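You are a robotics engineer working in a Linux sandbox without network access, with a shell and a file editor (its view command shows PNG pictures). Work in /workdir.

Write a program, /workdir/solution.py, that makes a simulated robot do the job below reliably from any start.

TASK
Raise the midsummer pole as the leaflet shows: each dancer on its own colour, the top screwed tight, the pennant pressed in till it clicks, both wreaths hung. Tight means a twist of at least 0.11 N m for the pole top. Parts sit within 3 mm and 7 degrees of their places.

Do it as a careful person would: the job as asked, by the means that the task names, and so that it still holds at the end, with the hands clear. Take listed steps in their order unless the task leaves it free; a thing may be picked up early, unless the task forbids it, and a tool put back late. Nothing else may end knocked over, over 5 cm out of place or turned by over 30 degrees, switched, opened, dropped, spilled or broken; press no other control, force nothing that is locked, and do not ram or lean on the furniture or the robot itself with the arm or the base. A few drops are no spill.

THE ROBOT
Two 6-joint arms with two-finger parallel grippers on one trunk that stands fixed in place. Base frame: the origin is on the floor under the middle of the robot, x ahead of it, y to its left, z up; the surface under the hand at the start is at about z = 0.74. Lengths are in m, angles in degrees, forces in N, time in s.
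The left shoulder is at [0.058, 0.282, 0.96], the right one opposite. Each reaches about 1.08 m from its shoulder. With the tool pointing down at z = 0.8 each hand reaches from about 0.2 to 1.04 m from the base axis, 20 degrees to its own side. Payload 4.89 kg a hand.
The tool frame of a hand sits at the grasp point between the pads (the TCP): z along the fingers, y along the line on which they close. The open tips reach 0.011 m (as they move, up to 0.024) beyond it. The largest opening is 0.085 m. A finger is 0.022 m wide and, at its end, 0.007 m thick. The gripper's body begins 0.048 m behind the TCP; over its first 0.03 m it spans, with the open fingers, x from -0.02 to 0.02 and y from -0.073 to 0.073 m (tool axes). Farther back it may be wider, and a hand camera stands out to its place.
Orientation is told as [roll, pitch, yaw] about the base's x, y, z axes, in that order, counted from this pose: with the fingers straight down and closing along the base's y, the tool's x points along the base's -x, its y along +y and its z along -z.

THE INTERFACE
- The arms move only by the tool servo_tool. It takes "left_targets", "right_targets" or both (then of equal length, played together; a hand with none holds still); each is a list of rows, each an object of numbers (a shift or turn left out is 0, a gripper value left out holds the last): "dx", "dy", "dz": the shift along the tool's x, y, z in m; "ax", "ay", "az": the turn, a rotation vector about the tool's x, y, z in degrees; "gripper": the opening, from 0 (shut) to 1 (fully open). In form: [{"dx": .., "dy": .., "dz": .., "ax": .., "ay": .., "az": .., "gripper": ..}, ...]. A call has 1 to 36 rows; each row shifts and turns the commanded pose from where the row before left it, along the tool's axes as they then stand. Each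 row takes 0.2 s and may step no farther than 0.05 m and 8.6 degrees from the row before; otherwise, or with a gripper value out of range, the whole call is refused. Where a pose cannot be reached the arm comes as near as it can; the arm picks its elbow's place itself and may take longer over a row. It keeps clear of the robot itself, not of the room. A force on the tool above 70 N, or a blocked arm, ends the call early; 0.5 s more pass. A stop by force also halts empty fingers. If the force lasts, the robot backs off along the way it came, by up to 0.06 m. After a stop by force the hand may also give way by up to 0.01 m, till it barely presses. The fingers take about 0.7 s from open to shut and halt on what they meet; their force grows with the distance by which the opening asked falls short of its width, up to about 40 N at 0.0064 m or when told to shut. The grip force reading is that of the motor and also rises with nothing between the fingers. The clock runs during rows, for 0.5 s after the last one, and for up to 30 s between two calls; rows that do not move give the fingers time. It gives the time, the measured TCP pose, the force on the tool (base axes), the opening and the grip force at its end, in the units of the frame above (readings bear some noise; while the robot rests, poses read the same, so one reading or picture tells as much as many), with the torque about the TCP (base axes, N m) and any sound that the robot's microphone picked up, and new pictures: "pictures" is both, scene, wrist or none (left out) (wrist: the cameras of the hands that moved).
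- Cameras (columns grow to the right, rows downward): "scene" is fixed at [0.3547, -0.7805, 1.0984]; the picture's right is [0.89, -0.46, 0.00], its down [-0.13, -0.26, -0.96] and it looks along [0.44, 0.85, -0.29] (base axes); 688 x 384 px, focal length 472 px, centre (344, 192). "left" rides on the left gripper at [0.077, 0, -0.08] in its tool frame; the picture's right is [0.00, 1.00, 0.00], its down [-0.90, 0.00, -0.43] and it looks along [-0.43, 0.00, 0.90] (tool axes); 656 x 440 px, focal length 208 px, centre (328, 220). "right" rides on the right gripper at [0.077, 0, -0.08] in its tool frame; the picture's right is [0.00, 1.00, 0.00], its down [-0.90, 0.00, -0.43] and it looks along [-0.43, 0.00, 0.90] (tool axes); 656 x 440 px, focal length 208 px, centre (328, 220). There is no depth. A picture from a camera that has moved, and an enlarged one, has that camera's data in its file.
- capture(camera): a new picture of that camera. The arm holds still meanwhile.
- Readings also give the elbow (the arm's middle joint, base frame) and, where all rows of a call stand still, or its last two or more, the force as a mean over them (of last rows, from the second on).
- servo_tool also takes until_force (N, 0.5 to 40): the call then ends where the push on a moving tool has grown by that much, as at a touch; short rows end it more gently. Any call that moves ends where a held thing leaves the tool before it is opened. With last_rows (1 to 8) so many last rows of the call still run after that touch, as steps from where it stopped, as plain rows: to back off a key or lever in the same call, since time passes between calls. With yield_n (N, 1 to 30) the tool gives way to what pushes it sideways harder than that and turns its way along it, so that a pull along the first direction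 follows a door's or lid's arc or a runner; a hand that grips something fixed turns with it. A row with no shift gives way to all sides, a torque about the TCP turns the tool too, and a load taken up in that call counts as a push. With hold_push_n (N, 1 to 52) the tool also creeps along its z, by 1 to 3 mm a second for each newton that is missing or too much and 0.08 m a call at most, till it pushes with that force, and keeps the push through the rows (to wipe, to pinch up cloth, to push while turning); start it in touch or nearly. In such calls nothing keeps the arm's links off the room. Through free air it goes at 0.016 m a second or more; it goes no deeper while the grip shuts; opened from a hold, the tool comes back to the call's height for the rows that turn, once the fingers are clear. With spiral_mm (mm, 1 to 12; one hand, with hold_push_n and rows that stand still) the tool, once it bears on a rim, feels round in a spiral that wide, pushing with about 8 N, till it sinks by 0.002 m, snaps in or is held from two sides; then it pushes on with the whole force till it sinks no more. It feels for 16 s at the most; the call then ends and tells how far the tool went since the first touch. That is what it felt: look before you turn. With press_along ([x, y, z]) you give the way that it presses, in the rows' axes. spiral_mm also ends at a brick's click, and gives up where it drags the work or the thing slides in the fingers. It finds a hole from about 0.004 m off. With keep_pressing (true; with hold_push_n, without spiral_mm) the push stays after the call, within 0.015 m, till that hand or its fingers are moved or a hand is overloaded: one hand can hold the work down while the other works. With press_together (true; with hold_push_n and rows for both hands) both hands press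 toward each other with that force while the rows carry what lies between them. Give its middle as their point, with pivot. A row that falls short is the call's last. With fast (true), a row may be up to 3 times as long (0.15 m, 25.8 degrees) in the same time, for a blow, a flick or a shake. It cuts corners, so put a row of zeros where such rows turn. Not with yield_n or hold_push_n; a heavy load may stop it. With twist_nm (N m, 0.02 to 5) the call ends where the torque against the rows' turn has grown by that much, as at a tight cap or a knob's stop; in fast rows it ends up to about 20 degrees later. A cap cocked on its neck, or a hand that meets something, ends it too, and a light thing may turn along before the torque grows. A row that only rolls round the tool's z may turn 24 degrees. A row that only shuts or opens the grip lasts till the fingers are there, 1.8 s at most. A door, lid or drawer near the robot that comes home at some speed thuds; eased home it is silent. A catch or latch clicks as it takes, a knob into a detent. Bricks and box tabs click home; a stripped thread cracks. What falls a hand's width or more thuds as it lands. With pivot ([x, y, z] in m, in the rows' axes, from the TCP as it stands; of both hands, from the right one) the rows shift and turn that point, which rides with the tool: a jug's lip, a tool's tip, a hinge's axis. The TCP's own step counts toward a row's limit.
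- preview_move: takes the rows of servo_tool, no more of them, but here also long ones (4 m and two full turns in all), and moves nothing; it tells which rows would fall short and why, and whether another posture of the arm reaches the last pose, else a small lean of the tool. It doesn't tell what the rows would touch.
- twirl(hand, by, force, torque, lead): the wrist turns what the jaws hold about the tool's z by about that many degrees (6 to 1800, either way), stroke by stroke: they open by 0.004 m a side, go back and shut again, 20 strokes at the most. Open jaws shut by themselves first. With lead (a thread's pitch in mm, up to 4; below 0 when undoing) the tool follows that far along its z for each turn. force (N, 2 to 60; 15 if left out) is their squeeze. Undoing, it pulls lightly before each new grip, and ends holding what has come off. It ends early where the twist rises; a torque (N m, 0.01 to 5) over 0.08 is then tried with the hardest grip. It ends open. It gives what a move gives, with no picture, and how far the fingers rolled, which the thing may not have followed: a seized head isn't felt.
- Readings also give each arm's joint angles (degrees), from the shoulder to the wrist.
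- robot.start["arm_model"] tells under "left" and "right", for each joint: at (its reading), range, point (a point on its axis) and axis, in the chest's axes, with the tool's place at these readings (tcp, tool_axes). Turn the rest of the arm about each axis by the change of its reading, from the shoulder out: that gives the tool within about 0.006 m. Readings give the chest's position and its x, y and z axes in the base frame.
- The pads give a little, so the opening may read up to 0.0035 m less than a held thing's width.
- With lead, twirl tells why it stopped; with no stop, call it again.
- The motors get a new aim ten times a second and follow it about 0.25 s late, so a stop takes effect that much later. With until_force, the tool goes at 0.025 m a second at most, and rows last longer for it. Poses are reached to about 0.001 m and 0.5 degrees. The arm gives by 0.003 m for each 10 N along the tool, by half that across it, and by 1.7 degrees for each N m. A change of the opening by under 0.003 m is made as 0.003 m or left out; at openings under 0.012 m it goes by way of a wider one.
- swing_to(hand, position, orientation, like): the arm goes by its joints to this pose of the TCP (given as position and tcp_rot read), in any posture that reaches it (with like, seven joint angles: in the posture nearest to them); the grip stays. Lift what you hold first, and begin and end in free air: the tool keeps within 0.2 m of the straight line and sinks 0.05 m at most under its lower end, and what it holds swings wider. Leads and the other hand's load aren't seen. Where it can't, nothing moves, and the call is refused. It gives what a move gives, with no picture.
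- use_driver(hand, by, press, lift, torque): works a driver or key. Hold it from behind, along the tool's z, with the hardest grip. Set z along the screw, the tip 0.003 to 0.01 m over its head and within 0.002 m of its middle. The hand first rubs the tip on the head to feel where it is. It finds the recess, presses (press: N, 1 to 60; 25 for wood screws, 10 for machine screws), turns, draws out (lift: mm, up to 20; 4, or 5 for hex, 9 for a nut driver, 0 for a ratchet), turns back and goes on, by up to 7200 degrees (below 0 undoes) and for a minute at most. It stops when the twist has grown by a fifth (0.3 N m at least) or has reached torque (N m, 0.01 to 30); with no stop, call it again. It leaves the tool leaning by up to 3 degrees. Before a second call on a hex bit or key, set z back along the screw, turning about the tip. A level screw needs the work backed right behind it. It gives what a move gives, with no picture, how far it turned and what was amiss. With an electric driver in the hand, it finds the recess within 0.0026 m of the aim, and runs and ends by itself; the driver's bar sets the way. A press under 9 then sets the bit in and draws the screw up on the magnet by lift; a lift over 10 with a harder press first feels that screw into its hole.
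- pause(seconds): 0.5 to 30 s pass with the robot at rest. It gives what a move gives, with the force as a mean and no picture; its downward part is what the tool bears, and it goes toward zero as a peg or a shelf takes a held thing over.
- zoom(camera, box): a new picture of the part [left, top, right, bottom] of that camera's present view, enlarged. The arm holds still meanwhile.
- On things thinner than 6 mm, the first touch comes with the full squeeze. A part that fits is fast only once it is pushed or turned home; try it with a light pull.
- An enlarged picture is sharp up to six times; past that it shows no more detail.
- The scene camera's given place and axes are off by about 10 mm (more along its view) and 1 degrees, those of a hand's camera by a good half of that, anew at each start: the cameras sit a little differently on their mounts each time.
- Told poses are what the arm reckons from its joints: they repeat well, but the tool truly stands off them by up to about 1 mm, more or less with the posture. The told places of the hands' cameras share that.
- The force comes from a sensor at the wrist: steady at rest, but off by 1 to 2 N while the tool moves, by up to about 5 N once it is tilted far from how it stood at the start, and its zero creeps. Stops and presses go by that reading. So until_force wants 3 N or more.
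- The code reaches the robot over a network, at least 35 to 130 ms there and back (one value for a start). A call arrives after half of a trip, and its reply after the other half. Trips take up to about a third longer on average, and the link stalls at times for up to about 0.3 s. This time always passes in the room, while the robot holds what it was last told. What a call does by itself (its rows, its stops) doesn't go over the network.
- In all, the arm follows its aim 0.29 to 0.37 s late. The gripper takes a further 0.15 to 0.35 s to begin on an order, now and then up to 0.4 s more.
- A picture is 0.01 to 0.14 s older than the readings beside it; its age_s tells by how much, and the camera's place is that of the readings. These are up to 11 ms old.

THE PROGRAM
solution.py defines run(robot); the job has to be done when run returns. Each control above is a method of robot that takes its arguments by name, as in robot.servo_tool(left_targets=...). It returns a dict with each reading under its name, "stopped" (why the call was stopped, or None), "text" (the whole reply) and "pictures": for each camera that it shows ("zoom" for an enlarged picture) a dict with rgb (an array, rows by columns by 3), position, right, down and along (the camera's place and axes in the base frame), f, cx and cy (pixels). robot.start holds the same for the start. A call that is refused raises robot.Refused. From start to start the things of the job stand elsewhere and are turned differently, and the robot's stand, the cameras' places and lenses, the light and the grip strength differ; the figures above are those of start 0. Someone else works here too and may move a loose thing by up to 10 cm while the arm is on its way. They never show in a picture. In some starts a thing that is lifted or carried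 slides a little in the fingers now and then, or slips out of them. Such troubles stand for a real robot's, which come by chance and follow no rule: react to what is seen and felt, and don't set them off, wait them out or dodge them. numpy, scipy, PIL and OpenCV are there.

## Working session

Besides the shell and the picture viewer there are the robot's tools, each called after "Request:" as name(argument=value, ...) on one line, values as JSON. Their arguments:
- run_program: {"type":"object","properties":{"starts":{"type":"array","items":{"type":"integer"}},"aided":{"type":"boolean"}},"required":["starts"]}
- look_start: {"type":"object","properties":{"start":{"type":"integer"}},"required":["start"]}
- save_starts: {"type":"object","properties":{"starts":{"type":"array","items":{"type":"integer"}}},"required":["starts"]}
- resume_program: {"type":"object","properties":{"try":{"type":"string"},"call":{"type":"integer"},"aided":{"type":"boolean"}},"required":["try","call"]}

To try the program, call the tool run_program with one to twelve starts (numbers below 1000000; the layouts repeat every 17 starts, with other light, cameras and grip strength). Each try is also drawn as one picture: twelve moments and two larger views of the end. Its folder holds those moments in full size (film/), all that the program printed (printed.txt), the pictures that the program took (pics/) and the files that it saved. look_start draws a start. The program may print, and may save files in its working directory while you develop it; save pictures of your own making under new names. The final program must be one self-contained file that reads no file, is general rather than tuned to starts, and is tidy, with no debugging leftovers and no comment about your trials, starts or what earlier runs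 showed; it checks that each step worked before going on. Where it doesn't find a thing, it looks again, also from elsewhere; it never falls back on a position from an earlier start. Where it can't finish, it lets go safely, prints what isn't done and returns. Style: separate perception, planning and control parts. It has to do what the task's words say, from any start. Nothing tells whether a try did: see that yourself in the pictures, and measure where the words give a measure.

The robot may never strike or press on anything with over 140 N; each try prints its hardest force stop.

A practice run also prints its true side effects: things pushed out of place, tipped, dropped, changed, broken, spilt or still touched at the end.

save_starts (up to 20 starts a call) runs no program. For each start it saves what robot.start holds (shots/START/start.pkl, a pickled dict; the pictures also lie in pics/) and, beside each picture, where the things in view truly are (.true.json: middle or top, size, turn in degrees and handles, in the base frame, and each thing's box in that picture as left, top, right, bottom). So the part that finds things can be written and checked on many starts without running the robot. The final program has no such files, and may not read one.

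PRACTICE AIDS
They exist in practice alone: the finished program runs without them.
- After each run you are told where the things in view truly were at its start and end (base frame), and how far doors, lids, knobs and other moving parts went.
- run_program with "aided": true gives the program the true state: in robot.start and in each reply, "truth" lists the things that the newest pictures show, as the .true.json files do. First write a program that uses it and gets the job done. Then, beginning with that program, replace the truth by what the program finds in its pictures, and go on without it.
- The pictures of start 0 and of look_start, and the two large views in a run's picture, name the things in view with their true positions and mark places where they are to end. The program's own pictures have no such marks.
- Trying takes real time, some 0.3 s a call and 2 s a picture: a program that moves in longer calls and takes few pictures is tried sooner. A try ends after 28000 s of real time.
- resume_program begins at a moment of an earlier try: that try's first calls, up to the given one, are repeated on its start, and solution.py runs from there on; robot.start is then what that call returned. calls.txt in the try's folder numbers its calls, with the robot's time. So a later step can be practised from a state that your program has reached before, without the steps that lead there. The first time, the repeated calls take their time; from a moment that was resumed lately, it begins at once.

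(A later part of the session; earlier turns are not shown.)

View /workdir/runs/026_start174/film.png

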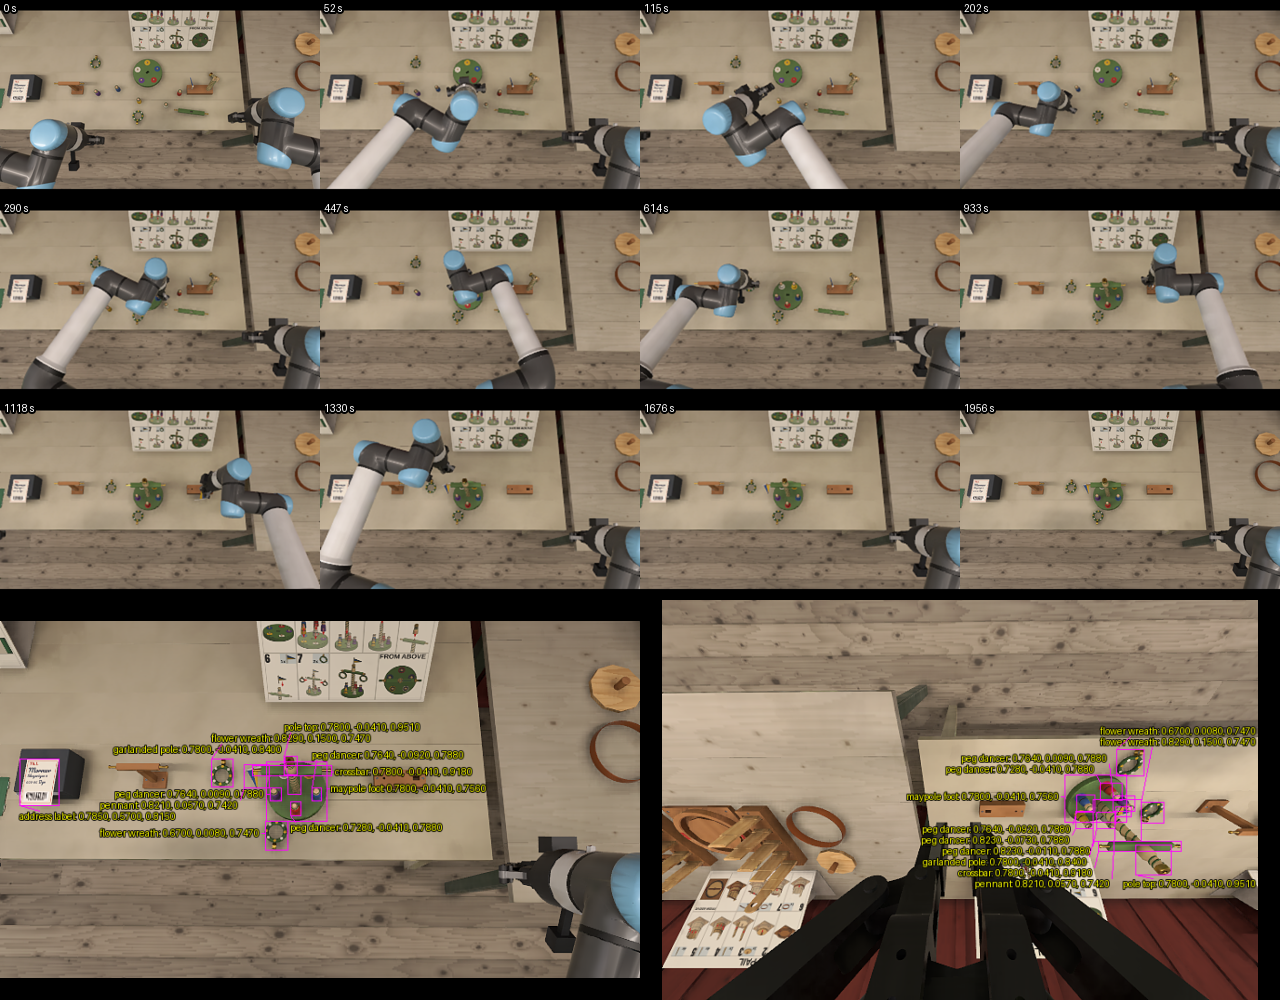

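```bash
cd /workdir && sed -n 1,395p src/e_plan.py
```

```text
# =============================================================================
# PLANNING: what the arms reach, where they pass freely, how each part is carried
# =============================================================================
LINK_RADII = np.array([0.06, 0.067, 0.058, 0.05])        # with a margin
CORNERS = np.array(list(itertools.product((0, 1), repeat=3)))
OPEN = 0.085
ROOMY, TIGHT = 0.009, 0.0008                            # clearance on the way, and at the work itself

Carry = namedtuple("Carry", "cost side grip goal spare")    # spare: how much wider than the part the fingers open
Drag = namedtuple("Drag", "cost side tool shift")


def hand_boxes(width):
    """The half of the hand on the tool's +y side, as (low corner, high corner) of boxes."""
    half, tip = width / 2, tip_reach(width)
    return np.array([
        [(-0.011, half, tip - 0.037), (0.011, half + 0.007, tip)],
        [(-0.011, half, tip - 0.037), (0.011, half + 0.0135, tip - 0.005)],
        [(-0.018, half, tip - 0.050), (0.018, half + 0.024, tip - 0.030)],
        [(-0.020, half, -0.062), (0.020, half + 0.034, tip - 0.038)],
        [(-0.021, 0, -0.100), (0.021, 0.076, -0.052)],
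        [(-0.040, 0, -0.150), (0.040, 0.042, -0.075)],
        [(0.030, 0, -0.128), (0.101, 0.026, -0.079)],
        [(-0.059, 0, -0.124), (0.0, 0.021, -0.082)]])


def box_points(boxes):
    """The corners of each box of the hand, and of its mirror image."""
    points = (boxes[:, :1] + CORNERS * (boxes[:, 1:] - boxes[:, :1])).reshape(-1, 3)
    return np.vstack([points, points * (1, -1, 1)])


def parked(side):
    return pose((0.55, 0.42 * SIDES[side], 1.12), tool_axes(0, 10))


class Scene:
    """Where the things are believed to be."""

    def __init__(self):
        self.frames = {}
        self.fitted = []            # the parts that sit in their places
        self.finished = set()       # those of them that have had their last touch: turned, tightened or pressed
        self.failures = []          # the grips that have been tried in vain
        self.vague = set()          # the loose parts that want a close look from several sides
        self.mirages = []           # (name, place) where such a look has shown nothing
        self.stays = {side: parked(side) for side in SIDES}     # where each hand is while the other works
        self.table, self.edge = 0.74, 0.6
        self.rooms = {}

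    def forget(self, name):
        """Gives up the place of a thing, and of all that sits on it."""
        self.frames.pop(name, None)
        self.vague = self.vague - {name}
        self.fitted, self.finished = [other for other in self.fitted if other != name], self.finished - {name}
        for other in self.fitted:
            if PARTS[other].parent == name:
                self.forget(other)

    def in_rack(self, name):
        frame = self.frames[name]
        return name in ("pole", "pennant") and frame[2, 2] > 0.9 and not self.near_seat(name, frame)

    def has_seat(self, name):
        return PARTS[name].parent in ["foot"] + self.fitted

    def near_seat(self, name, frame):
        return self.has_seat(name) and gap(frame, self.seats(name)[0][0])[0] < 0.025 and frame[2, 2] > 0.9

    def note_in_seat(self, name, frame):
        """Notes a part that stands in its place. It counts as fitted, unless it is a pennant that points amiss."""
        self.frames[name] = PARTS[name].squared(frame)
        if name != "pennant" or abs(wrap(heading(frame[:3, 0]) - heading(self.seats(name)[0][0][:3, 0]))) < 4.5:
            self.fitted.append(name)

    def ground_of(self, name, frame):
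        """The part on which this one stands at that pose, if that is about its place; else its own name."""
        return PARTS[name].parent if self.near_seat(name, frame) else name

    def others(self, *names):
        return [(PARTS[name].model, frame) for name, frame in self.frames.items() if name not in names]

    def room(self, side, *left_out):
        """The free space for that arm; it is worked out anew only when something has changed."""
        frames = [frame for _, frame in self.others(*left_out)] + [self.stays[other_side(side)]]
        key = side, self.table, np.round(frames, 4).tobytes()
        if key not in self.rooms:
            if len(self.rooms) > 40:
                self.rooms.clear()
            self.rooms[key] = Room(self, side, left_out)
        return self.rooms[key]

    def seats(self, name):
        """The poses in which a part sits in its place, and the direction in which it goes there."""
        part = PARTS[name]
        parent = self.frames[part.parent]
        if name == "pennant":
            parent = pose(parent[:3, 3], axes_from(parent[:3, 2], self.frames["foot"][:3, 1]))
        if name in WREATHS and parent[1, 0] * SIDES[name.split()[0]] < 0:
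            parent = parent @ pose(rot=turn(Z, 180))
        return [parent @ part.seat @ twin for twin in part.twins], -parent[:3, 0 if name in WREATHS else 2]

    def copy(self):
        scene = Scene()
        vars(scene).update(vars(self), frames=dict(self.frames), fitted=list(self.fitted), stays=dict(self.stays))
        return scene

    def before(self, name):
        """The scene as it will be when it is this part's turn."""
        scene = self.copy()
        for earlier in ORDER[:ORDER.index(name)] * (name not in DANCERS):
            if earlier not in scene.fitted:
                scene.frames[earlier] = scene.seats(earlier)[0][0]
                scene.fitted.append(earlier)
        return scene

    def move_foot(self, frame):
        """Puts the foot there, with all that sits on it."""
        change, self.frames["foot"] = frame @ inverse(self.frames["foot"]), frame
        for name in self.fitted:
            self.frames[name] = change @ self.frames[name]


class Room:
    """The free space for one arm, with some things left out of account."""

    def __init__(self, scene, side, left_out):
        self.side, self.table, self.edge = side, scene.table, scene.edge
        clouds = [(apply(frame, model.cloud), model.grain) for model, frame in scene.others(*left_out)]
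        tool = scene.stays[other_side(side)]
        clouds.append((apply(tool, box_points(hand_boxes(0.02))), 0.012))
        joints = joints_for(other_side(side), tool)
        if joints is not None:
            clouds += [(np.linspace(*ends, 8), 0.05) for ends in arm_at(other_side(side), joints)[1]]
        self.tree = cKDTree(np.vstack([points for points, _ in clouds]))
        self.points = np.ascontiguousarray(self.tree.data.T, np.float32)
        self.radii = np.concatenate([np.full(len(points), radius, np.float32) for points, radius in clouds])
        self.costs = {}

    def ball_gap(self, middles, radius):
        distances, nearest = self.tree.query(middles, distance_upper_bound=np.max(radius) + 0.06)
        return (distances - radius - self.radii[nearest % len(self.radii)]).min()

    def gaps(self, joints, width, load=None):
        """How far arm, hand and load (points in the tool's frame) stay from the things, and from the table."""
        tool, links = arm_at(self.side, joints)
        boxes = hand_boxes(width)
        local = np.float32(tool[:3, :3].T) @ (self.points - np.float32(tool[:3, 3:]))
        local[1] = np.abs(local[1])
        near = np.flatnonzero((local[1] < 0.095) & (np.abs(local[0] - 0.02) < 0.1) & (np.abs(local[2] + 0.06) < 0.11))
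        local, (low, high) = local[:, None, near], np.float32(boxes.transpose(1, 2, 0)[..., None])
        outside = np.maximum(np.maximum(low - local, local - high), 0) ** 2
        things = (np.sqrt((outside[0] + outside[1] + outside[2]).min(axis=0)) - self.radii[near]).min(initial=0.02)
        balls = np.vstack([np.linspace(*links[0], 11)[3:10], *np.linspace(links[1:, 0], links[1:, 1], 5)])
        radii = np.r_[np.full(7, LINK_RADII[0]), np.tile(LINK_RADII[1:], 5)]
        things = min(things, self.ball_gap(balls, radii))
        over = np.maximum([self.edge - balls[:, 0], balls[:, 2] - self.table], 0)
        table = min((np.hypot(*over) - radii).min(), apply(tool, box_points(boxes))[:, 2].min() - self.table)
        if load is not None:
            load = apply(tool, load)
            things, table = min(things, self.ball_gap(load, 0.002)), min(table, load[:, 2].min() - self.table)
        return things, table

    def cost(self, tool, width):
        """How unwelcome a pose is for work: inf if it is out of reach or touches something."""
        if tool[2, 2] > 0.2 or tool[2, 3] < self.table:
            return np.inf
        key = (np.round(tool[:3], 4) + 0.0).tobytes(), width
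        if key not in self.costs:
            joints = joints_for(self.side, tool)
            things, table = (0, 0) if joints is None else self.gaps(joints, width)
            self.costs[key] = np.inf
            if min(things, table) > TIGHT:
                slack = np.minimum(joints - JOINT_RANGES[:, 0], JOINT_RANGES[:, 1] - joints)
                self.costs[key] = (4 * max(0, 1 - things / 0.012) ** 2 + 2 * (np.maximum(0, 1 - slack / 18) ** 2).sum()
                                   + abs(joints[5]) / 300)
        return self.costs[key]

    def cost_along(self, tool, shift, width):
        """The worst cost on a straight move from that pose."""
        worst = 0.0
        for share in (0, 1, 0.3, 0.6):
            worst = max(worst, self.cost(shifted(tool, share * shift), width)) if worst < np.inf else worst
        return worst

    def reachable(self, tool):
        """Joint angles for the pose, drawn toward the shoulder as far as need be."""
        inward = unit((shoulder(self.side) - tool[:3, 3]) * (1, 1, 0))
        options = (joints_for(self.side, shifted(tool, pull * inward)) for pull in np.arange(0, 0.3, 0.02))
        return next((joints for joints in options if joints is not None), None)

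    def leg(self, start, end, width, load, margin):
        """Closely spaced joint angles that take the TCP about straight from start to end; None if that isn't free."""
        knots = [start, end]
        for _ in range(2):
            for index in range(len(knots) - 1, 0, -1):
                middle = (knots[index - 1] + knots[index]) / 2
                places = [arm_at(self.side, joints)[0][:3, 3] for joints in knots[index - 1:index + 1]]
                better = joints_for(self.side, pose(np.mean(places, axis=0), arm_at(self.side, middle)[0][:3, :3]))
                knots.insert(index, middle if better is None or np.abs(better - middle).max() > 30 else better)
                if min(self.gaps(knots[index], width, load)) < margin:
                    return None
        moved, turning = gap(arm_at(self.side, start)[0], arm_at(self.side, end)[0])
        count = int(max(moved + 0.002 * turning, 0.002 * abs(end[5] - start[5])) / 0.045) + 1
        way = [a + (b - a) * step / count for a, b in zip(knots, knots[1:]) for step in range(1, count + 1)]
        return way if all(min(self.gaps(joints, width, load)) > margin for joints in way) else None

    def route(self, start, goal, width, load=None, floor=0.08):
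        """A low, free way between two poses, as a few legs, each a list of poses; None if there is none."""
        ends = self.reachable(start), joints_for(self.side, goal)
        if ends[0] is None or ends[1] is None:
            return None
        margins = [min(ROOMY, min(self.gaps(joints, width, load)) - MM) for joints in ends]
        margin = max(min(margins), 0.004)

        @functools.lru_cache(None)
        def way_out(end, height, step):
            tool = (start, goal)[end]
            via = self.reachable(shifted(tool, np.r_[step, max(height - tool[2, 3], 0)]))
            return None if via is None else self.leg(ends[end], via, width, load, margins[end])

        def effort(option):
            nearest = min(start[0, 3] + option[1][0], goal[0, 3] + option[2][0])
            off_table = load is not None and nearest < self.edge + 0.05
            return option[0] + norm(option[1]) + norm(option[2]) + 0.3 * off_table

        def ways_across(first, last):
            """Straight over; or first, while turning, to a corner that lies beside the last pose."""
            yield [self.leg(first, last, width, load, margin)]
            here, there = (arm_at(self.side, joints)[0] for joints in (first, last))
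            corner = self.reachable(shifted(there, 0.9 * (here[1, 3] - there[1, 3]) * Y))
            final = None if corner is None else self.leg(corner, last, width, load, margin)
            yield [final and self.leg(first, corner, width, load, margin), final]

        low, high = sorted(tool[2, 3] + max(0, floor - self.gaps(joints, width, load)[1])
                           for tool, joints in zip((start, goal), ends))
        heights = [low, (low + high) / 2] + [high + rise for rise in (0, 0.02, 0.045, 0.08, 0.12, 0.17, 0.23, 0.3)]
        steps = [(0, 0), (-0.04, 0), (-0.16, 0)] + [tuple(0.07 * level(angle)[:2]) for angle in range(0, 360, 45)]
        for height, first, last in sorted(itertools.product(heights, steps, steps), key=effort):
            out, back = way_out(0, height, first), way_out(1, height, last)
            for across in ways_across(out[-1], back[-1]) if out and back else ():
                if all(across):
                    return [[arm_at(self.side, joints)[0] for joints in leg]
                            for leg in (out, *across, back[-2::-1] + [ends[1]])]
        return None


def stand_off(name, grip):
    """How far the hand must draw back for its fingers to be well clear of the part."""
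    behind = tip_reach(grip.width) - apply(inverse(grip.tool), PARTS[name].model.points)[:, 2]
    return float(np.clip(behind.max() + 0.014, 0.05, 0.085))


def lift_for(name):
    return PARTS[name].entry + 0.016 if name in ("pole", "pennant", "crossbar") else 0.03


def hover_for(name):
    """How far before its seat a part first halts: over the heads of the dancers, if it goes on the foot."""
    part = PARTS[name]
    return 0.086 - part.seat[2, 3] if part.parent == "foot" else part.entry + 0.025


def sideways(name, tool):
    """Whether this is the pennant, held level by the side of its mast: only the mast's very end is then free."""
    return name == "pennant" and tool[2, 2] > -0.5


def attempt_of(name, side, grip):
    return name, side, grip.tool.tobytes()


def taking_cost(room, name, frame, grip, lift=0.0):
    """The cost of taking a part by that grip, and the spare opening with which to come."""
    tool = frame @ grip.tool
    cost = room.cost_along(tool, lift * Z, grip.width)
    if cost == np.inf:
        return cost, 0.0
    back = -stand_off(name, grip) * tool[:3, 2]
    return min((max(cost, room.cost_along(tool, back, min(grip.width + spare, OPEN))) + extra, spare)
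               for spare, extra in ((0.016, 0), (0.008, 0.7)))


def putting_cost(room, name, goal, way, grip, hover):
    tool = goal @ grip.tool
    cost = room.cost_along(tool, -hover * way, grip.width)
    if cost == np.inf:
        return cost
    return max(cost, room.cost_along(tool, -stand_off(name, grip) * tool[:3, 2], min(grip.width + 0.008, OPEN)))


def best_carry(scene, name, frame, goals, limit, way=None):
    """The best way to take a part from frame, in a single grip, to one of the goals.

    Given the way into them, they are its seats; else they are on the table."""
    part, seated, best = PARTS[name], way is not None, None
    grips, spare_grips = part.grips_for(frame)
    grips, hover, way = (grips, hover_for(name), way) if seated else (grips + spare_grips, 0.025, -Z)
    for side in SIDES:
        taking = scene.room(side, name, scene.ground_of(name, frame))
        putting = scene.room(side, name, part.parent if seated else name)
        across = max(0.0, -2.0 * SIDES[side] * (frame[1, 3] + goals[0][1, 3]))
        for grip in sorted(grips, key=lambda grip: grip.cost):
            if grip.cost + across >= limit:
                break
            cost, spare = taking_cost(taking, name, frame, grip, lift_for(name))
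            cost += grip.cost + across + 1.5 * scene.failures.count(attempt_of(name, side, grip))
            for goal in goals:
                if cost < limit:
                    total = cost + putting_cost(putting, name, goal, way, grip, hover) + gap(frame, goal)[1] / 400
                    if total < limit:
                        best, limit = Carry(total, side, grip, goal, spare), total
    return best


def carry_home(scene, name, frame=None, limit=12.0):
    """The best way to take a part to its place in a single grip, when its turn has come.

    A pennant that lies flat is stood in the top any way round, to be taken anew from above."""
    scene = scene.before(name)
    frame = scene.frames[name] if frame is None else frame
    seats, way = scene.seats(name)
    if name == "pennant" and frame[2, 2] < 0.5:
        seats = [seats[0] @ spin for spin in spins(24)]
    return best_carry(scene, name, frame, seats, limit, way)


def free_spots(scene, name, site):
    """Places on the table, well clear of all else and of the foot's site, the handiest first."""
    taken = cKDTree(np.vstack([apply(frame, model.cloud)[:, :2] for model, frame in scene.others(name)]))
    spots = np.array(list(itertools.product(scene.edge + np.arange(0.08, 0.27, 0.03), np.arange(-0.3, 0.4, 0.03))))
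    free = np.minimum(taken.query(spots)[0], np.linalg.norm(spots - site[:2], axis=1) - 0.11) - PARTS[name].model.radius
    if "rack" in scene.frames:          # the table ends a little to the right of it
        free = np.minimum(free, spots[:, 1] - scene.frames["rack"][1, 3] + 0.13 - PARTS[name].model.radius)
    merit = 8 * np.minimum(free, 0.05) - np.abs(spots[:, 0] - site[0]) - 0.7 * np.abs(spots[:, 1] - site[1])
    merit -= 0.3 * np.linalg.norm(spots - scene.frames[name][:2, 3], axis=1)
    kept = []
    for index in np.argsort(-merit):
        if free[index] > 0.015 and all(norm(spots[index] - spot[:2]) > 0.07 for spot in kept):
            kept.append(np.r_[spots[index], scene.table])
    return kept


def placings(part, frame, spot):
    """The ways to set a part down on a spot, each as a list of poses that are the same for it."""
    choices = [[pose(spot) @ resting(part.model) @ twin for twin in part.twins]] * part.round
    if frame[2, 2] < 0.9 or not part.round:
        rest = resting(part.model, part.settled(frame))
        choices += [[pose(spot) @ spin @ rest] for spin in spins(12)]
    return choices


def carry_aside(scene, name, site=None, twice=False):
    """A way to set a part down where it is easily taken on to its place, or, given a site, off the foot's way.

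    With twice, it may have to be set down once more on its way."""
    def onward(first, limit):
        if site is not None:
            return first
        if not twice:
            return carry_home(scene, name, first.goal, limit)
        then = scene.copy()
        then.frames[name] = part.squared(first.goal)
        return best_carry(then, name, then.frames[name], placings(part, first.goal, spot)[0], limit)

    part, frame, best = PARTS[name], scene.frames[name], None
    if scene.in_rack(name) or twice and not part.round:
        return None
    for rank, spot in enumerate(free_spots(scene, name, scene.frames["foot"][:3, 3] if site is None else site)[:6]):
        for goals in placings(part, frame, spot):
            limit = (best.cost if best else 16.0 + 4 * twice) - 0.5 * rank
            first = best_carry(scene, name, frame, goals, limit)
            then = first and onward(first, limit - first.cost)
            if then:
                best = first._replace(cost=first.cost + then.cost + 0.5 * rank)
    return best


def drag_shifts(scene, name, site):
    """Level shifts that would take a part into the open, each with its cost, the cheapest first."""
    part, frame = PARTS[name], scene.frames[name]
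    cloud, others = apply(frame, part.model.cloud[::2]), np.vstack([apply(at, m.cloud) for m, at in scene.others(name)])
    in_way, in_plan = cKDTree(others[others[:, 2] > cloud[:, 2].min() + 0.003]), cKDTree(others[:, :2])
    middle, options = apply(frame, part.model.centre), []
    wanted = 0.03 + 0.02 * (scene.failures.count(("drag", name)) + ("crossbar" in scene.fitted))
    for angle, distance in itertools.product(range(0, 360, 20), (0.02, 0.04, 0.065, 0.09)):
        shift = distance * level(angle)
        end = middle + shift
        passing = np.mean([in_way.query(cloud + share * shift)[0].min() < 0.002 for share in np.arange(0.1, 1.1, 0.1)])
        free = in_plan.query(cloud[:, :2] + shift[:2])[0].min()
        free = free if site is None else min(free, norm((end - site)[:2]) - 0.085 - part.model.radius)
        rolling = part.round * (1 - abs(frame[:3, 2] @ level(angle)))
        away = max(0, norm(end[:2] - (scene.edge + 0.12, 0.1)) - 0.15)
```

```bash
cd /workdir && cat pd.py; echo ------; cat pd2.py; echo ------; cat pl.py; echo -----; cat dev_tail.py; echo ----; cat stress_tail.py; sed -n 440,580p src/e_plan.py
```

```text
# drop statistics with the plan-only harness: pd.py seed count
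from pl import *
import copy
rng=np.random.default_rng(int(sys.argv[1]))
class Done(Exception): pass
class D(P):
    def fit_in(s,n,c):
        if n==s.target and not s.dropped:
            s.dropped=True; part=PARTS[n]; a,b=s.scene.frames[n][:3,3],c.goal[:3,3]; s.scene.forget(n)
            taken=cKDTree(np.vstack([apply(f,m.cloud) for m,f in s.scene.others()]))
            for _ in range(200):
                p=a+(b-a)*rng.uniform(0,1)+rng.normal(0,.03,3); rs=part.fallen or part.laid
                f=pose((p[0],p[1],.74),turn(Z,rng.uniform(0,360)))@rs[rng.integers(len(rs))]
                if p[0]>.64 and taken.query(apply(f,part.model.cloud))[0].min()>.007 and norm(p[:2]-s.scene.frames['foot'][:2,3])>.08: break
            s.scene.frames[n]=part.squared(f); s.out=['at%.0f,%.0f'%tuple(p[:2]*1e3)]; s.hands[c.side].aim=parked(c.side); return
        P.fit_in(s,n,c)
        if n==s.target: raise Done
    def face_outward(s,*a): return True
names=sys.argv[3:] or ['pole','pennant','red dancer','top','crossbar','left wreath']
for i in range(int(sys.argv[2])):
    l=int(rng.integers(17)); d=D(truth(l)); d.target,d.dropped=names[i%len(names)].replace('_',' '),False
    try: d.go()
    except Done: pass
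    print(d.target,l,*[o for o in d.out],flush=True)
------
# awkward drops (touching things, on the foot) with the plan-only harness: pd2.py seed count [names]
from pl import *
rng=np.random.default_rng(int(sys.argv[1]))
class Done(Exception): pass
class D(P):
    def fit_in(s,n,c):
        if n==s.target and not s.dropped:
            s.dropped=True; part=PARTS[n]; a,b=s.scene.frames[n][:3,3],c.goal[:3,3]; s.scene.forget(n)
            foot=s.scene.frames['foot'][:3,3]
            pts=np.vstack([apply(f,m.spread(6000)[0]) for m,f in s.scene.others()]); onfoot=rng.uniform()<.4 and n not in('pole','crossbar')
            if onfoot: pts=pts[pts[:,2]>.74+.0235]
            taken=cKDTree(pts)
            for _ in range(20000):
                p=a+(b-a)*rng.uniform(0,1)+rng.normal(0,.04,3); rs=part.fallen or part.laid
                f=pose((p[0],p[1],.74+.022*onfoot),turn(Z,rng.uniform(0,360)))@rs[rng.integers(len(rs))]
                r=norm(p[:2]-foot[:2])
                if not (p[0]>.64 and (r<.068 if onfoot else r>.08)): continue
                d=taken.query(apply(f,part.model.spots))[0].min()
                if (d>.0015 if onfoot else .0012<d<.005): break
            else: raise Done
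            s.scene.frames[n]=part.squared(f); s.out=['ONFOOT' if onfoot else 'TOUCH','at%.0f,%.0f'%tuple(p[:2]*1e3)]; s.hands[c.side].aim=parked(c.side); s.snap=s.scene.copy(); return
        P.fit_in(s,n,c)
        if n==s.target: raise Done
    def face_outward(s,*a): return True
names=sys.argv[3:] or ['red dancer','top','blue dancer','left wreath','white dancer','pennant','crossbar','pole']
for i in range(int(sys.argv[2])):
    l=int(rng.integers(17)); d=D(truth(l)); d.target,d.dropped=names[i%len(names)].replace('_',' '),False
    try: d.go()
    except Done: pass
    print(d.target,l,*[o for o in d.out],flush=True)
    if d.out and 'FAIL' in d.out[-1]: pickle.dump((d.target,d.snap.frames,d.snap.fitted,d.snap.finished),open(f'tmp/fail_{sys.argv[1]}_{i}.pkl','wb'))
------
# plan-only harness: real step logic and routes, perfect seeing and moving.  pl.py LAYOUT...
import sys,time,pickle,numpy as np
G=globals()
for _n in 'a_geometry a2_arm b_mesh c_parts c2_table d_vision d2_sight e_plan f_control g_job'.split(): exec(compile(open(f'/workdir/src/{_n}.py').read(),_n,'exec'),G)
def truth(s):
    F=pickle.load(open(f'/workdir/tmp/found{s}.pkl','rb')); out={}
    for k,v in F.items():
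        if k=='wreath': out['left wreath'],out['right wreath']=sorted(v,key=lambda f:-f[1,3])
        else: out[{'bar':'crossbar','pen':'pennant'}.get(k,k+' dancer' if k in COLOURS else k)]=v[0]
    return {n:PARTS[n].squared(f) for n,f in out.items()}
class FH:
    def __init__(s,side): s.side=side; s.aim=parked(side); s.holds=None; s.held=None; s.opening=OPEN; s.way_out=None
    def follow(s,legs,pace=1): s.aim=legs[-1][-1]
    @property
    def tool(s): return s.aim
    @property
    def roll(s): return joints_for(s.side,s.aim)[5]
lean=lambda T: angle_between(T[:3,2],-Z)
class P(Job):
    def __init__(s,frames):
        s.scene=Scene(); s.scene.frames=frames; s.hands={h:FH(h) for h in SIDES}; s.site=None; s.out=[]; s.attempt=None
    def carry(s,name,c,way,hover,tag):
        h=s.hands[c.side]; g=c.grip; T=s.scene.frames[name]@g.tool
        s.travel(h,backed(T,stand_off(name,g))); h.opening=g.width; h.aim=shifted(T,lift_for(name)*Z); h.holds,h.held=name,inverse(g.tool); s.scene.forget(name)
        s.travel(h,shifted(c.goal@g.tool,-way*hover)); h.holds=None; h.opening+=.008; h.aim=backed(c.goal@g.tool,stand_off(name,g)); s.scene.frames[name]=PARTS[name].squared(c.goal)
        if tag or c.cost>3.3 or lean(T)>25: s.out.append(f'{tag}{name.split()[0]}:{c.side[0]}{c.cost:.1f}w{g.width*1e3:.0f}({lean(T):.0f},{lean(c.goal@g.tool):.0f})')
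    def set_aside(s,n,c): s.carry(n,c,-Z,.025,'^')
    def fit_in(s,n,c): s.carry(n,c,s.scene.seats(n)[1],hover_for(n),''); s.scene.fitted.append(n); s.scene.finished|={n}-{'top'}-set(DANCERS)
    def drag(s,n,d):
        s.scene.failures+=[('drag',n),(n,d.shift.tobytes())]; h=s.hands[d.side]; s.travel(h,backed(d.tool,.05)); h.opening=0; h.aim=backed(shifted(d.tool,d.shift),.05)
        f=shifted(s.scene.frames[n],d.shift); c=apply(f,PARTS[n].model.centre)
        if norm((c-s.scene.frames['foot'][:3,3])[:2])>.075: f=pose((c[0],c[1],.74))@resting(PARTS[n].model,PARTS[n].settled(f))
        s.scene.frames[n]=PARTS[n].squared(f); s.out.append('DRAG%s%.1f(%.0f)%.0fmm'%(d.side[0],d.cost,lean(d.tool),norm(d.shift)*1e3))
    def face_outward(s,n,side,lo,hi): s.out+=[f'turn{side[0]}{lo},{hi}']*(hi-lo<280); return True
    def slide_foot(s,c): s.scene.move_foot(c.goal); s.out.append('foot%.0f,%.0f,%.0f'%(*c.goal[:2,3]*1e3,heading(c.goal[:3,0])))
    def tighten(s):
        h=best_screwing(s.scene)
        if h is None: raise Mishap('no hold')
        s.out.append('hold%s%.1f'%(h.side[0],h.cost)); s.scene.finished.add('top')
    def go(s):
        try:
            for _ in range(40):
                if not s.left_to_do(): return True
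                s.advance()
        except Mishap as e: s.out.append('FAIL '+str(e))
if __name__=='__main__':
    for l in map(int,sys.argv[1:]):
        t=time.time(); p=P(truth(l)); p.go(); print(l,*p.out,'t%.0f'%(time.time()-t),flush=True)
-----


# ---- development only
import pickle as _pickle, time as _time, traceback as _tb, os as _os
_T = []; _LOG = []; _DEPTH = [0]; _NOW = [0.0]; _LAST = [None]
def _note(*a): _T.append('%4d %6.1f ' % (len(_LOG), _NOW[0]) + '  ' * _DEPTH[0] + ' '.join(str(x) for x in a))
def _v(v, k=1, d=1): return '[' + ' '.join('%.*f' % (d, x * k) for x in np.ravel(v)) + ']'
def _show(a):
    if isinstance(a, str): return a
    if isinstance(a, np.integer): return str(a)
    if isinstance(a, Hand): return a.side
    if isinstance(a, Drag): return 'drag(%.1f %s %s lean%.0f)' % (a.cost, a.side, _v(a.shift, 1e3, 0), angle_between(a.tool[:3, 2], -Z))
    if isinstance(a, Carry): return 'carry(%.1f %s w%.0f c%.1f tilt%.0f sp%.0f goal%s)' % (a.cost, a.side, a.grip.width * 1e3, a.grip.cost, angle_between(a.grip.tool[:3, 2], -Z), a.spare * 1e3, _v(a.goal[:3, 3], 1e3, 0))
    if isinstance(a, np.ndarray) and a.shape == (4, 4): return _v(a[:3, 3], 1e3)
    if isinstance(a, np.ndarray) and a.shape == (3,): return _v(a, 1e3)
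    if isinstance(a, (int, float, bool, np.bool_)): return '%.4g' % a
    return ''
class _Rec:
    def __init__(self, robot):
        self._r = robot; self.start = robot.start; self.Refused = robot.Refused; _LOG.append(('start', {}, robot.start))
    def __getattr__(self, name):
        def call(**k):
            out = getattr(self._r, name)(**k)
            slim = dict(out); slim['pictures'] = {c: {q: w for q, w in p.items() if q != 'rgb'} for c, p in out.get('pictures', {}).items()}
            _LOG.append((name, k, slim)); _NOW[0] = out.get('time', _NOW[0])
            odd = [l[:200] for l in out['text'].split('\n') if name == 'servo_tool' and l and not l.startswith(('left_', 'right_', 'time', 'chest', 'left joints', 'right joints', 'stops so', 'hardest'))]
            odd = [l for l in odd if 'as much as was asked' not in l]
            if odd: _note('!!', odd)
            return out
        return call
def _wrap(cls, name, after=None):
    f = getattr(cls, name)
    def g(self, *a, **k):
        if not after: _note(name, *[_show(x) for x in a])
        _DEPTH[0] += 1
        try: out = f(self, *a, **k)
        except Mishap as e:
            if not getattr(e, 'said', 0): _note('MISHAP', e); e.said = 1; _SAID.append('%d:%s' % (len(_LOG), e))
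            raise
        finally: _DEPTH[0] -= 1
        if after: _note(name, *[_show(x) for x in a], '->', _show(out), after(self, a, out))
        return out
    setattr(cls, name, g)
_SAID = []
def _hs(h, a, out): return 'at%s F%s M%s w%.1f' % (_v(h.tool[:3, 3], 1e3), _v(h.read('wrist_force')), _v(h.read('moment'), 1, 2), h.opening * 1e3)
for _n, _f in list(vars(Job).items()):
    if callable(_f) and _n not in ('__init__', 'seating', 'left_to_do', 'advance', 'bring_foot', 'carry_out', 'reach_in', 'note_seated', 'feel_in', 'slip_on', 'look_at', 'look_at_parent', 'look_at_foot', 'look_in_hand', 'travel', 'look_at_face', 'crossbar_shift'): _wrap(Job, _n)
_wrap(Job, 'travel', lambda s, a, o: 'lean %.0f roll %.0f' % (angle_between(a[0].tool[:3, 2], -Z), a[0].roll))
for _n in ('look_at_face', 'crossbar_shift'): _wrap(Job, _n, lambda s, a, o: '')
for _n in ('feel', 'shut', 'rest', 'spiral', 'waggle', 'wipe'): _wrap(Hand, _n, _hs)
_wrap(Hand, 'roll_by', lambda h, a, o: 'roll %.0f ' % h.roll + _hs(h, a, o))
_wrap(Hand, 'trim', lambda h, a, o: 'err%s %.1f' % (_v(h.tool[:3, 3] - a[0][:3, 3], 1e3), gap(h.tool, a[0])[1]))
_FITS = []
def _fitnote(tag, name, frame, r, ax=np.eye(3)):
    _note('~', tag, name, 'sup %.2f/%.2f sc %.2f' % (r.support, r.proof, r.score), 'at', _v(r.frame[:3, 3], 1e3), 'd', _v((r.frame[:3, 3] - frame[:3, 3]) @ ax, 1e3), _v(turn_vector(r.frame[:3, :3] @ frame[:3, :3].T) @ ax))
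_fit_part, _find, _calibrate, _pih = fit_part, find, calibrate, pose_in_hand; _QUIET = [0]
def fit_part(views, name, frame, spread, reaches=COARSE[1:], axes=np.eye(3), pivot=None):
    r = _fit_part(views, name, frame, spread, reaches, axes, pivot)
    if not _QUIET[0]:
        _fitnote({SHAKEN: 'shaken', KEYED: 'keyed', ON_LEVEL: 'level', IN_SEAT: 'seat', SLID: 'slid', ANYHOW: 'any'}.get(tuple(spread), 'firm'), name, frame, r, axes)
        if len(views) == 1: _FITS.append(dict(call=len(_LOG) - 1, name=name, frame=frame, out=r.frame, camera=views[0].camera, tool=views[0].tool, spread=tuple(spread), axes=axes, pivot=pivot, sup=r.support, score=r.score,
            screens=[(next((n for n, p in PARTS.items() if p.model is m), None), f) for m, f in views[0].screens]))
    return r
def find(views, scene, name, *a, **k):
    _QUIET[0] += 1
    try: r = _find(views, scene, name, *a, **k)
    finally: _QUIET[0] -= 1
    if len(views) > 1 or not r: _note('~ find', name, r and 'sup %.2f sc %.2f at %s yaw %.0f zz %.2f' % (r.support, r.score, _v(apply(r.frame, PARTS[name].model.centre), 1e3), heading(r.frame[:3, 0]), r.frame[2, 2]))
    return r
def pose_in_hand(view, name, frame, touch):
    _QUIET[0] += 1
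    try: r = _pih(view, name, frame, touch)
    finally: _QUIET[0] -= 1
    _fitnote('hand', name, frame, r, view.tool[:3, :3])
    _FITS.append(dict(call=len(_LOG) - 1, name=name, frame=frame, out=r.frame, spread=FIRM, axes=view.tool[:3, :3], pivot=apply(frame, touch), screens=[]))
    return r
_tumb = find_tumbled
def find_tumbled(views, scene, name, allowed):
    _QUIET[0] += 1; t0 = _time.process_time()
    try: r = _tumb(views, scene, name, allowed)
    finally: _QUIET[0] -= 1
    _note('~ tumbled', name, len(views), r and 'sup %.2f sc %.2f at %s zz %.2f' % (r.support, r.score, _v(apply(r.frame, PARTS[name].model.centre), 1e3), r.frame[2, 2]), 'cpu %.0f' % (_time.process_time() - t0))
    return r
_SEEKS = []; _anyhow, _anywhere = find_anyhow, find_anywhere
def _truth_near(name):
    kind = name.split()[-1]; seen = {}
    for e in _LOG[-12:]:
        if e[0] in ('zoom', 'capture'): seen.update({(t['name'], tuple(t['centre'])): t for t in e[2].get('truth', []) if t['name'].endswith(kind)})
    return list(seen.values())
def _seeknote(kind, views, scene, name, r, **more):
    _SEEKS.append(dict(kind=kind, calls=[v.call for v in views], name=name, frames=dict(scene.frames), fitted=list(scene.fitted), table=scene.table, out=r and r.frame, truth=_truth_near(name), **more))
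    if r and _SEEKS[-1]['truth']:
        c = apply(r.frame, PARTS[name].model.centre); t = min(_SEEKS[-1]['truth'], key=lambda t: norm(c - t['centre']))
        _note('=', kind, name, 'off', _v(c - t['centre'], 1e3), 'tilt %.0f true %.0f' % (angle_between(r.frame[:3, 2], Z), t['tilt']))
def find_anyhow(views, scene, name, allowed):
    r = _anyhow(views, scene, name, allowed); _seeknote('close', views, scene, name, r, box=[c.cell_contents for c in allowed.__closure__]); return r
def find_anywhere(views, scene, name, fallen):
    r = _anywhere(views, scene, name, fallen)
    if fallen and name in ORDER: _seeknote('far', views, scene, name, r)
    return r
_view = Eye.view
def _eyeview(self, box=None):
    v = _view(self, box); v.call = len(_LOG) - 1; return v
Eye.view = _eyeview
def calibrate(side, s, foot, h):
    r = _calibrate(side, s, foot, h)
    if r:
        m, e, f = r; d = inverse(CAMERA) @ m
        _note('~ mount', _v(d[:3, 3], 1e3, 2), _v(turn_vector(d[:3, :3]), 1, 2), 'foot', _v(f[:3, 3], 1e3), 'n', len(s), 'joints', _v(e[1:5], 1, 2))
    return r
_run = run; _JOBS = []; _init = Job.__init__
def _keep(self, robot): _JOBS.append(self); _init(self, robot)
Job.__init__ = _keep
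def run(robot):
    t0 = _time.process_time()
    try: _run(_Rec(robot))
    except Exception: _note(_tb.format_exc()); print(_tb.format_exc()[-500:])
    finally:
        if _SAID: print('at', [x.split(':')[0] for x in _SAID])
        print('sim %.0f cpu %.0f calls %d' % (_NOW[0], _time.process_time() - t0, len(_LOG)))
        open('trace.txt', 'w').write('\n'.join(_T) + '\n')
        _pickle.dump(dict(log=_LOG, fits=_FITS, seeks=_SEEKS, colours={s: e.table_colour for s, e in _JOBS[-1].eyes.items()}, mounts={s: e.mount for s, e in _JOBS[-1].eyes.items()}, errors={s: h.errors for s, h in _JOBS[-1].hands.items()}, frames=_JOBS[-1].scene.frames), open('log.pkl', 'wb'))
MOST_MISHAPS = 6
----
# ---- development only: lets parts fall on the way, to practise the recovery
MOST_MISHAPS = 14
_ODDS = dict(pennant=1)
_stock = Job.take_stock
def _s_stock(self):
    if _NOW[0] > 1900: raise RuntimeError('out of time')
    try: _stock(self)
    except Mishap as e:
        if 'nowhere' in str(e): raise RuntimeError(str(e))
        raise
Job.take_stock = _s_stock
_PLAN = {}
_travel, _play = Job.travel, Hand.play
def _s_travel(self, hand, goal, scene=None):
    if 'rng' not in _PLAN:
        rng = _PLAN['rng'] = np.random.default_rng(int(1e4 * abs(hand.read('position') * [1, 30, 900]).sum()))
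        _PLAN['names'] = [n for n in ORDER if rng.uniform() < _ODDS.get(n.split()[-1], 0)]
        print('drops', [n.split()[0] for n in _PLAN['names']])
    _PLAN['now'] = hand.holds in _PLAN['names']
    try: return _travel(self, hand, goal, scene)
    finally: _PLAN['now'] = False
def _s_play(self, poses, **options):
    if _PLAN.get('now') and self.holds and len(poses) > 14 and not options:
        _PLAN['names'].remove(self.holds); _PLAN['now'] = False
        way = np.r_[0, np.cumsum([gap(a, b)[0] for a, b in zip(poses, poses[1:])])]
        k = min(int(np.searchsorted(way, way[-1] * _PLAN['rng'].uniform(.25, 1.0))), len(poses) - 3)
        if k > 30: _play(self, poses[:k - 12]); poses, k = poses[k - 12:], 12
        rows = []
        for i, there in enumerate(poses[:k + 3]):
            step, self.aim = inverse(self.aim) @ there, there
            rows.append(dict(zip(("dx", "dy", "dz", "ax", "ay", "az"), map(float, np.r_[step[:3, 3], turn_vector(step[:3, :3])]))))
            if i == max(k - 2, 0): rows[-1]['gripper'] = min(1, (self.opening + .008) / OPEN)
        _note('DROP', self.holds, _show(poses[k]))
        self.send(rows + [{}] * 2); self.shut()
        return True
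    return _play(self, poses, **options)
Job.travel, Hand.play = _s_travel, _s_play
Job.face_outward = lambda *a: True
    reach = max(norm((place - shoulder(near))[:2]) - 0.78, norm((place - shoulder(far))[:2]) - 0.83)
    askew = abs(wrap(heading(frame[:3, 0]) - 90, 180))
    if reach > 0.035 or askew > 31 or not 0.105 < place[0] - scene.edge < 0.19:
        return np.inf
    return (max(reach, 0) / 0.03) ** 2 + (askew / 30) ** 2 + (max(0, scene.edge + 0.125 - place[0]) / 0.025) ** 2


def plan_site(scene):
    """Where to slide the foot, and the loose parts that are in the way of that."""
    frame, options = scene.frames["foot"], []
    clouds = {name: apply(there, PARTS[name].model.cloud)[::4, :2] for name, there in scene.frames.items()
              if name not in ["foot"] + scene.fitted}
    yaws = sorted(heading(frame[:3, 0]) + wrap(yaw - heading(frame[:3, 0]), 180) for yaw in range(60, 121, 10))
    for x, y in itertools.product(scene.edge + np.arange(0.11, 0.19, 0.01), np.arange(-0.2, 0.2, 0.01)):
        sites = [pose((x, y, frame[2, 3]), turn(Z, yaw)) for yaw in yaws]
        cost, site = min(((site_cost(scene, site) + gap(frame, site)[1] / 90, site) for site in sites),
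                         key=lambda option: option[0])
        if cost < np.inf:
            way = cKDTree(np.linspace(frame[:2, 3], (x, y), 12))
            blockers = [name for name, cloud in clouds.items() if way.query(cloud)[0].min() < FOOT_RADIUS + 0.008]
            for name, cloud in clouds.items():
                wanted = 0.09 if name in FIXTURES else 0.03
                cost += 2 * np.clip(1 - (np.hypot(*(cloud - (x, y)).T).min() - FOOT_RADIUS) / wanted, 0, 1) ** 2
            if not set(blockers) & {*FIXTURES, "pole", "pennant"}:
                options.append((cost + 6 * gap(frame, site)[0] + 3 * len(blockers), site, blockers))
    best = np.inf, None, []
    for cost, site, blockers in sorted(options, key=lambda option: option[0])[:60]:
        if cost < best[0]:
            then = scene.copy()
            then.move_foot(site)
            for name in {"pole", "pennant"} - set(scene.fitted):
                cost += max(0, (carry_home(then, name, limit=7) or [20])[0] - 3.3)
            best = min(best, (cost, site, blockers), key=lambda option: option[0])
    return best[1:]


def best_slide(scene, site):
    """The best hand and grip with which to slide the foot to the site: by two free pegs, or by the pole."""
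    frame, options = scene.frames["foot"], []
    name, grips = ("pole", POLE_HOLDS) if "pole" in scene.fitted else ("foot", PARTS["foot"].grips)
    for side in SIDES:
        room = scene.room(side, "foot", name)
        for grip in grips:
            cost, spare = taking_cost(room, name, scene.frames[name], grip)
            tool, joints = inverse(frame) @ scene.frames[name] @ grip.tool, []
            if cost < np.inf:
                way = [between(frame, site, share) @ tool for share in np.linspace(0, 1, 8)]
                cost += max(room.cost(step, min(grip.width + spare, OPEN)) for step in way)
                joints = [joints_for(side, step) for step in way]
            if cost < np.inf and np.abs(np.diff(joints, axis=0)).max() < 90:
                options.append(Carry(cost + grip.cost, side, grip, site, spare))
    return min(options, key=lambda carry: carry.cost, default=None)


def rolled(side, tool, roll):
    """The pose turned about its own z, so that the last joint stands at that angle; None if it is out of reach."""
    joints = joints_for(side, tool)
    joints = joints_for(side, tool @ pose(rot=turn(Z, 90))) if joints is None else joints
    return None if joints is None else arm_at(side, np.r_[joints[:5], roll])[0]


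def best_turning(scene, name, handy):
    """The hand that can turn a fitted dancer farthest, the handy one if it will do, and the range of its roll."""
    back, options = stand_off(name, TURN_GRIP), []
    for side in SIDES:
        room = scene.room(side, name, "foot")
        tools = {roll: rolled(side, scene.frames[name] @ TURN_GRIP.tool, roll) for roll in range(-160, 161, 20)}
        free = {roll: tool is not None and room.cost_along(tool, back * Z, TURN_GRIP.width + 0.008) < np.inf
                for roll, tool in tools.items()}
        runs = [list(run) for is_free, run in itertools.groupby(free, free.get) if is_free]
        options += [(run[-1] - run[0] + 90 * (side == handy), side, run[0], run[-1]) for run in runs if len(run) > 2]
    return max(options)[1:] if options else None


def best_screwing(scene):
    """The best hold on the pole that leaves the other hand free to turn the top; None if there is none."""
    tool, options = scene.frames["top"] @ SCREW_GRIP.tool, []
    for side in SIDES:
        room = scene.room(other_side(side), "pole")
        holds = [(*taking_cost(room, "pole", scene.frames["pole"], grip), grip) for grip in POLE_HOLDS]
        turning = [rolled(side, tool, roll) for roll in range(-150, 151, 30)]
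        for cost, spare, grip in sorted(holds, key=lambda hold: hold[0] + hold[2].cost)[:4]:
            if cost < np.inf and turning[0] is not None:
                then = scene.copy()
                then.stays[other_side(side)] = scene.frames["pole"] @ grip.tool
                free, back = then.room(side, "top", "pole", "crossbar"), stand_off("top", SCREW_GRIP)
                cost += grip.cost + max(free.cost_along(step, back * Z, 0.034) for step in turning)
                options.append(Carry(cost, other_side(side), grip, scene.frames["pole"], spare))
    return min((carry for carry in options if carry.cost < np.inf), key=lambda carry: carry.cost, default=None)


def best_press(scene, place):
    """The hand, and its pose, with which to press down at that place."""
    options = [(side, pose(place, tool_axes(yaw))) for side in SIDES for yaw in range(-90, 91, 30)]
    return min(options, key=lambda option: scene.room(option[0], "pennant").cost_along(option[1], 0.03 * Z, 0.03))


def outlook(scene, side, x, y, yaw):
    """A free pose, high over that place or near it, from which to look at the table; None if there is none."""
    tools = (pose((x - back, y, z), tool_axes(yaw, 16)) for back in (0, 0.05, 0.1) for z in (1.1, 1.15))
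    return next((tool for tool in tools if scene.room(side).cost_along(tool, -0.01 * Z, OPEN) < 2.5), None)


def viewpoint(point, yaw, lean, roll, distance):
    """A tool pose that shows the point clear of the fingers, looking along that yaw and lean, rolled about the ray."""
    ray = turn(Z, yaw) @ turn(Y, -lean) @ -Z
    rot = turn(ray, roll) @ tool_axes(yaw, lean - 13)
    return pose(point - distance * ray - rot @ CAMERA[:3, 3], rot)


def close_viewpoints(scene, point):
    """A hand, and up to three free poses from which it sees the point from near by and from different sides."""
    options = []
    for side in SIDES:
        room, ahead, chosen = scene.room(side), heading(point - shoulder(side)), []
        for yaw, lean in ((-65, 28), (0, 0), (65, 28)):
            tools = (viewpoint(point, ahead + yaw * share, lean + more, 0, far) for far in (0.2, 0.25, 0.31, 0.38)
                     for share, more in ((1, 0), (0.8, 12), (0.5, 22), (0.3, 35)))
            chosen += itertools.islice((tool for tool in tools if room.cost_along(tool, -0.02 * Z, OPEN) < 1.9), 1)
        spread = max((angle_between(a[:3, 2], b[:3, 2]) for a, b in itertools.combinations(chosen, 2)), default=0)
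        options.append((sum(0.2 / norm(tool[:3, 3] - point) for tool in chosen) + spread / 30, side, chosen))
    return max(options, key=lambda option: option[0] + 2 * SIDES[option[1]] * point[1])[1:]


def calibration_poses(scene, side, count=7):
    """Free poses that show the foot from directions as different as may be, in the order of the wrist's roll."""
    point, room, options = scene.frames["foot"][:3, 3], scene.room(side), []
    for yaw, lean, roll in itertools.product((0, 35, -35), (5, 18, 30, 42), range(-135, 136, 45)):
        tools = (viewpoint(point, heading(point - shoulder(side)) + yaw, lean, roll, distance)
                 for distance in np.arange(0.31, 0.5, 0.02))
        options += itertools.islice((tool for tool in tools if room.cost(shifted(tool, -0.01 * Z), OPEN) < 1.2
                                     and joints_for(side, tool) is not None), 1)
    chosen = options[:1]
    while len(chosen) < min(count, len(options)):
        novelty = [min(gap(tool, other)[1] + 2 * angle_between(tool[2, :3], other[2, :3]) for other in chosen)
                   for tool in options]
        chosen.append(options[np.argmax(novelty)])
    return sorted(chosen, key=lambda tool: joints_for(side, tool)[5])
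```

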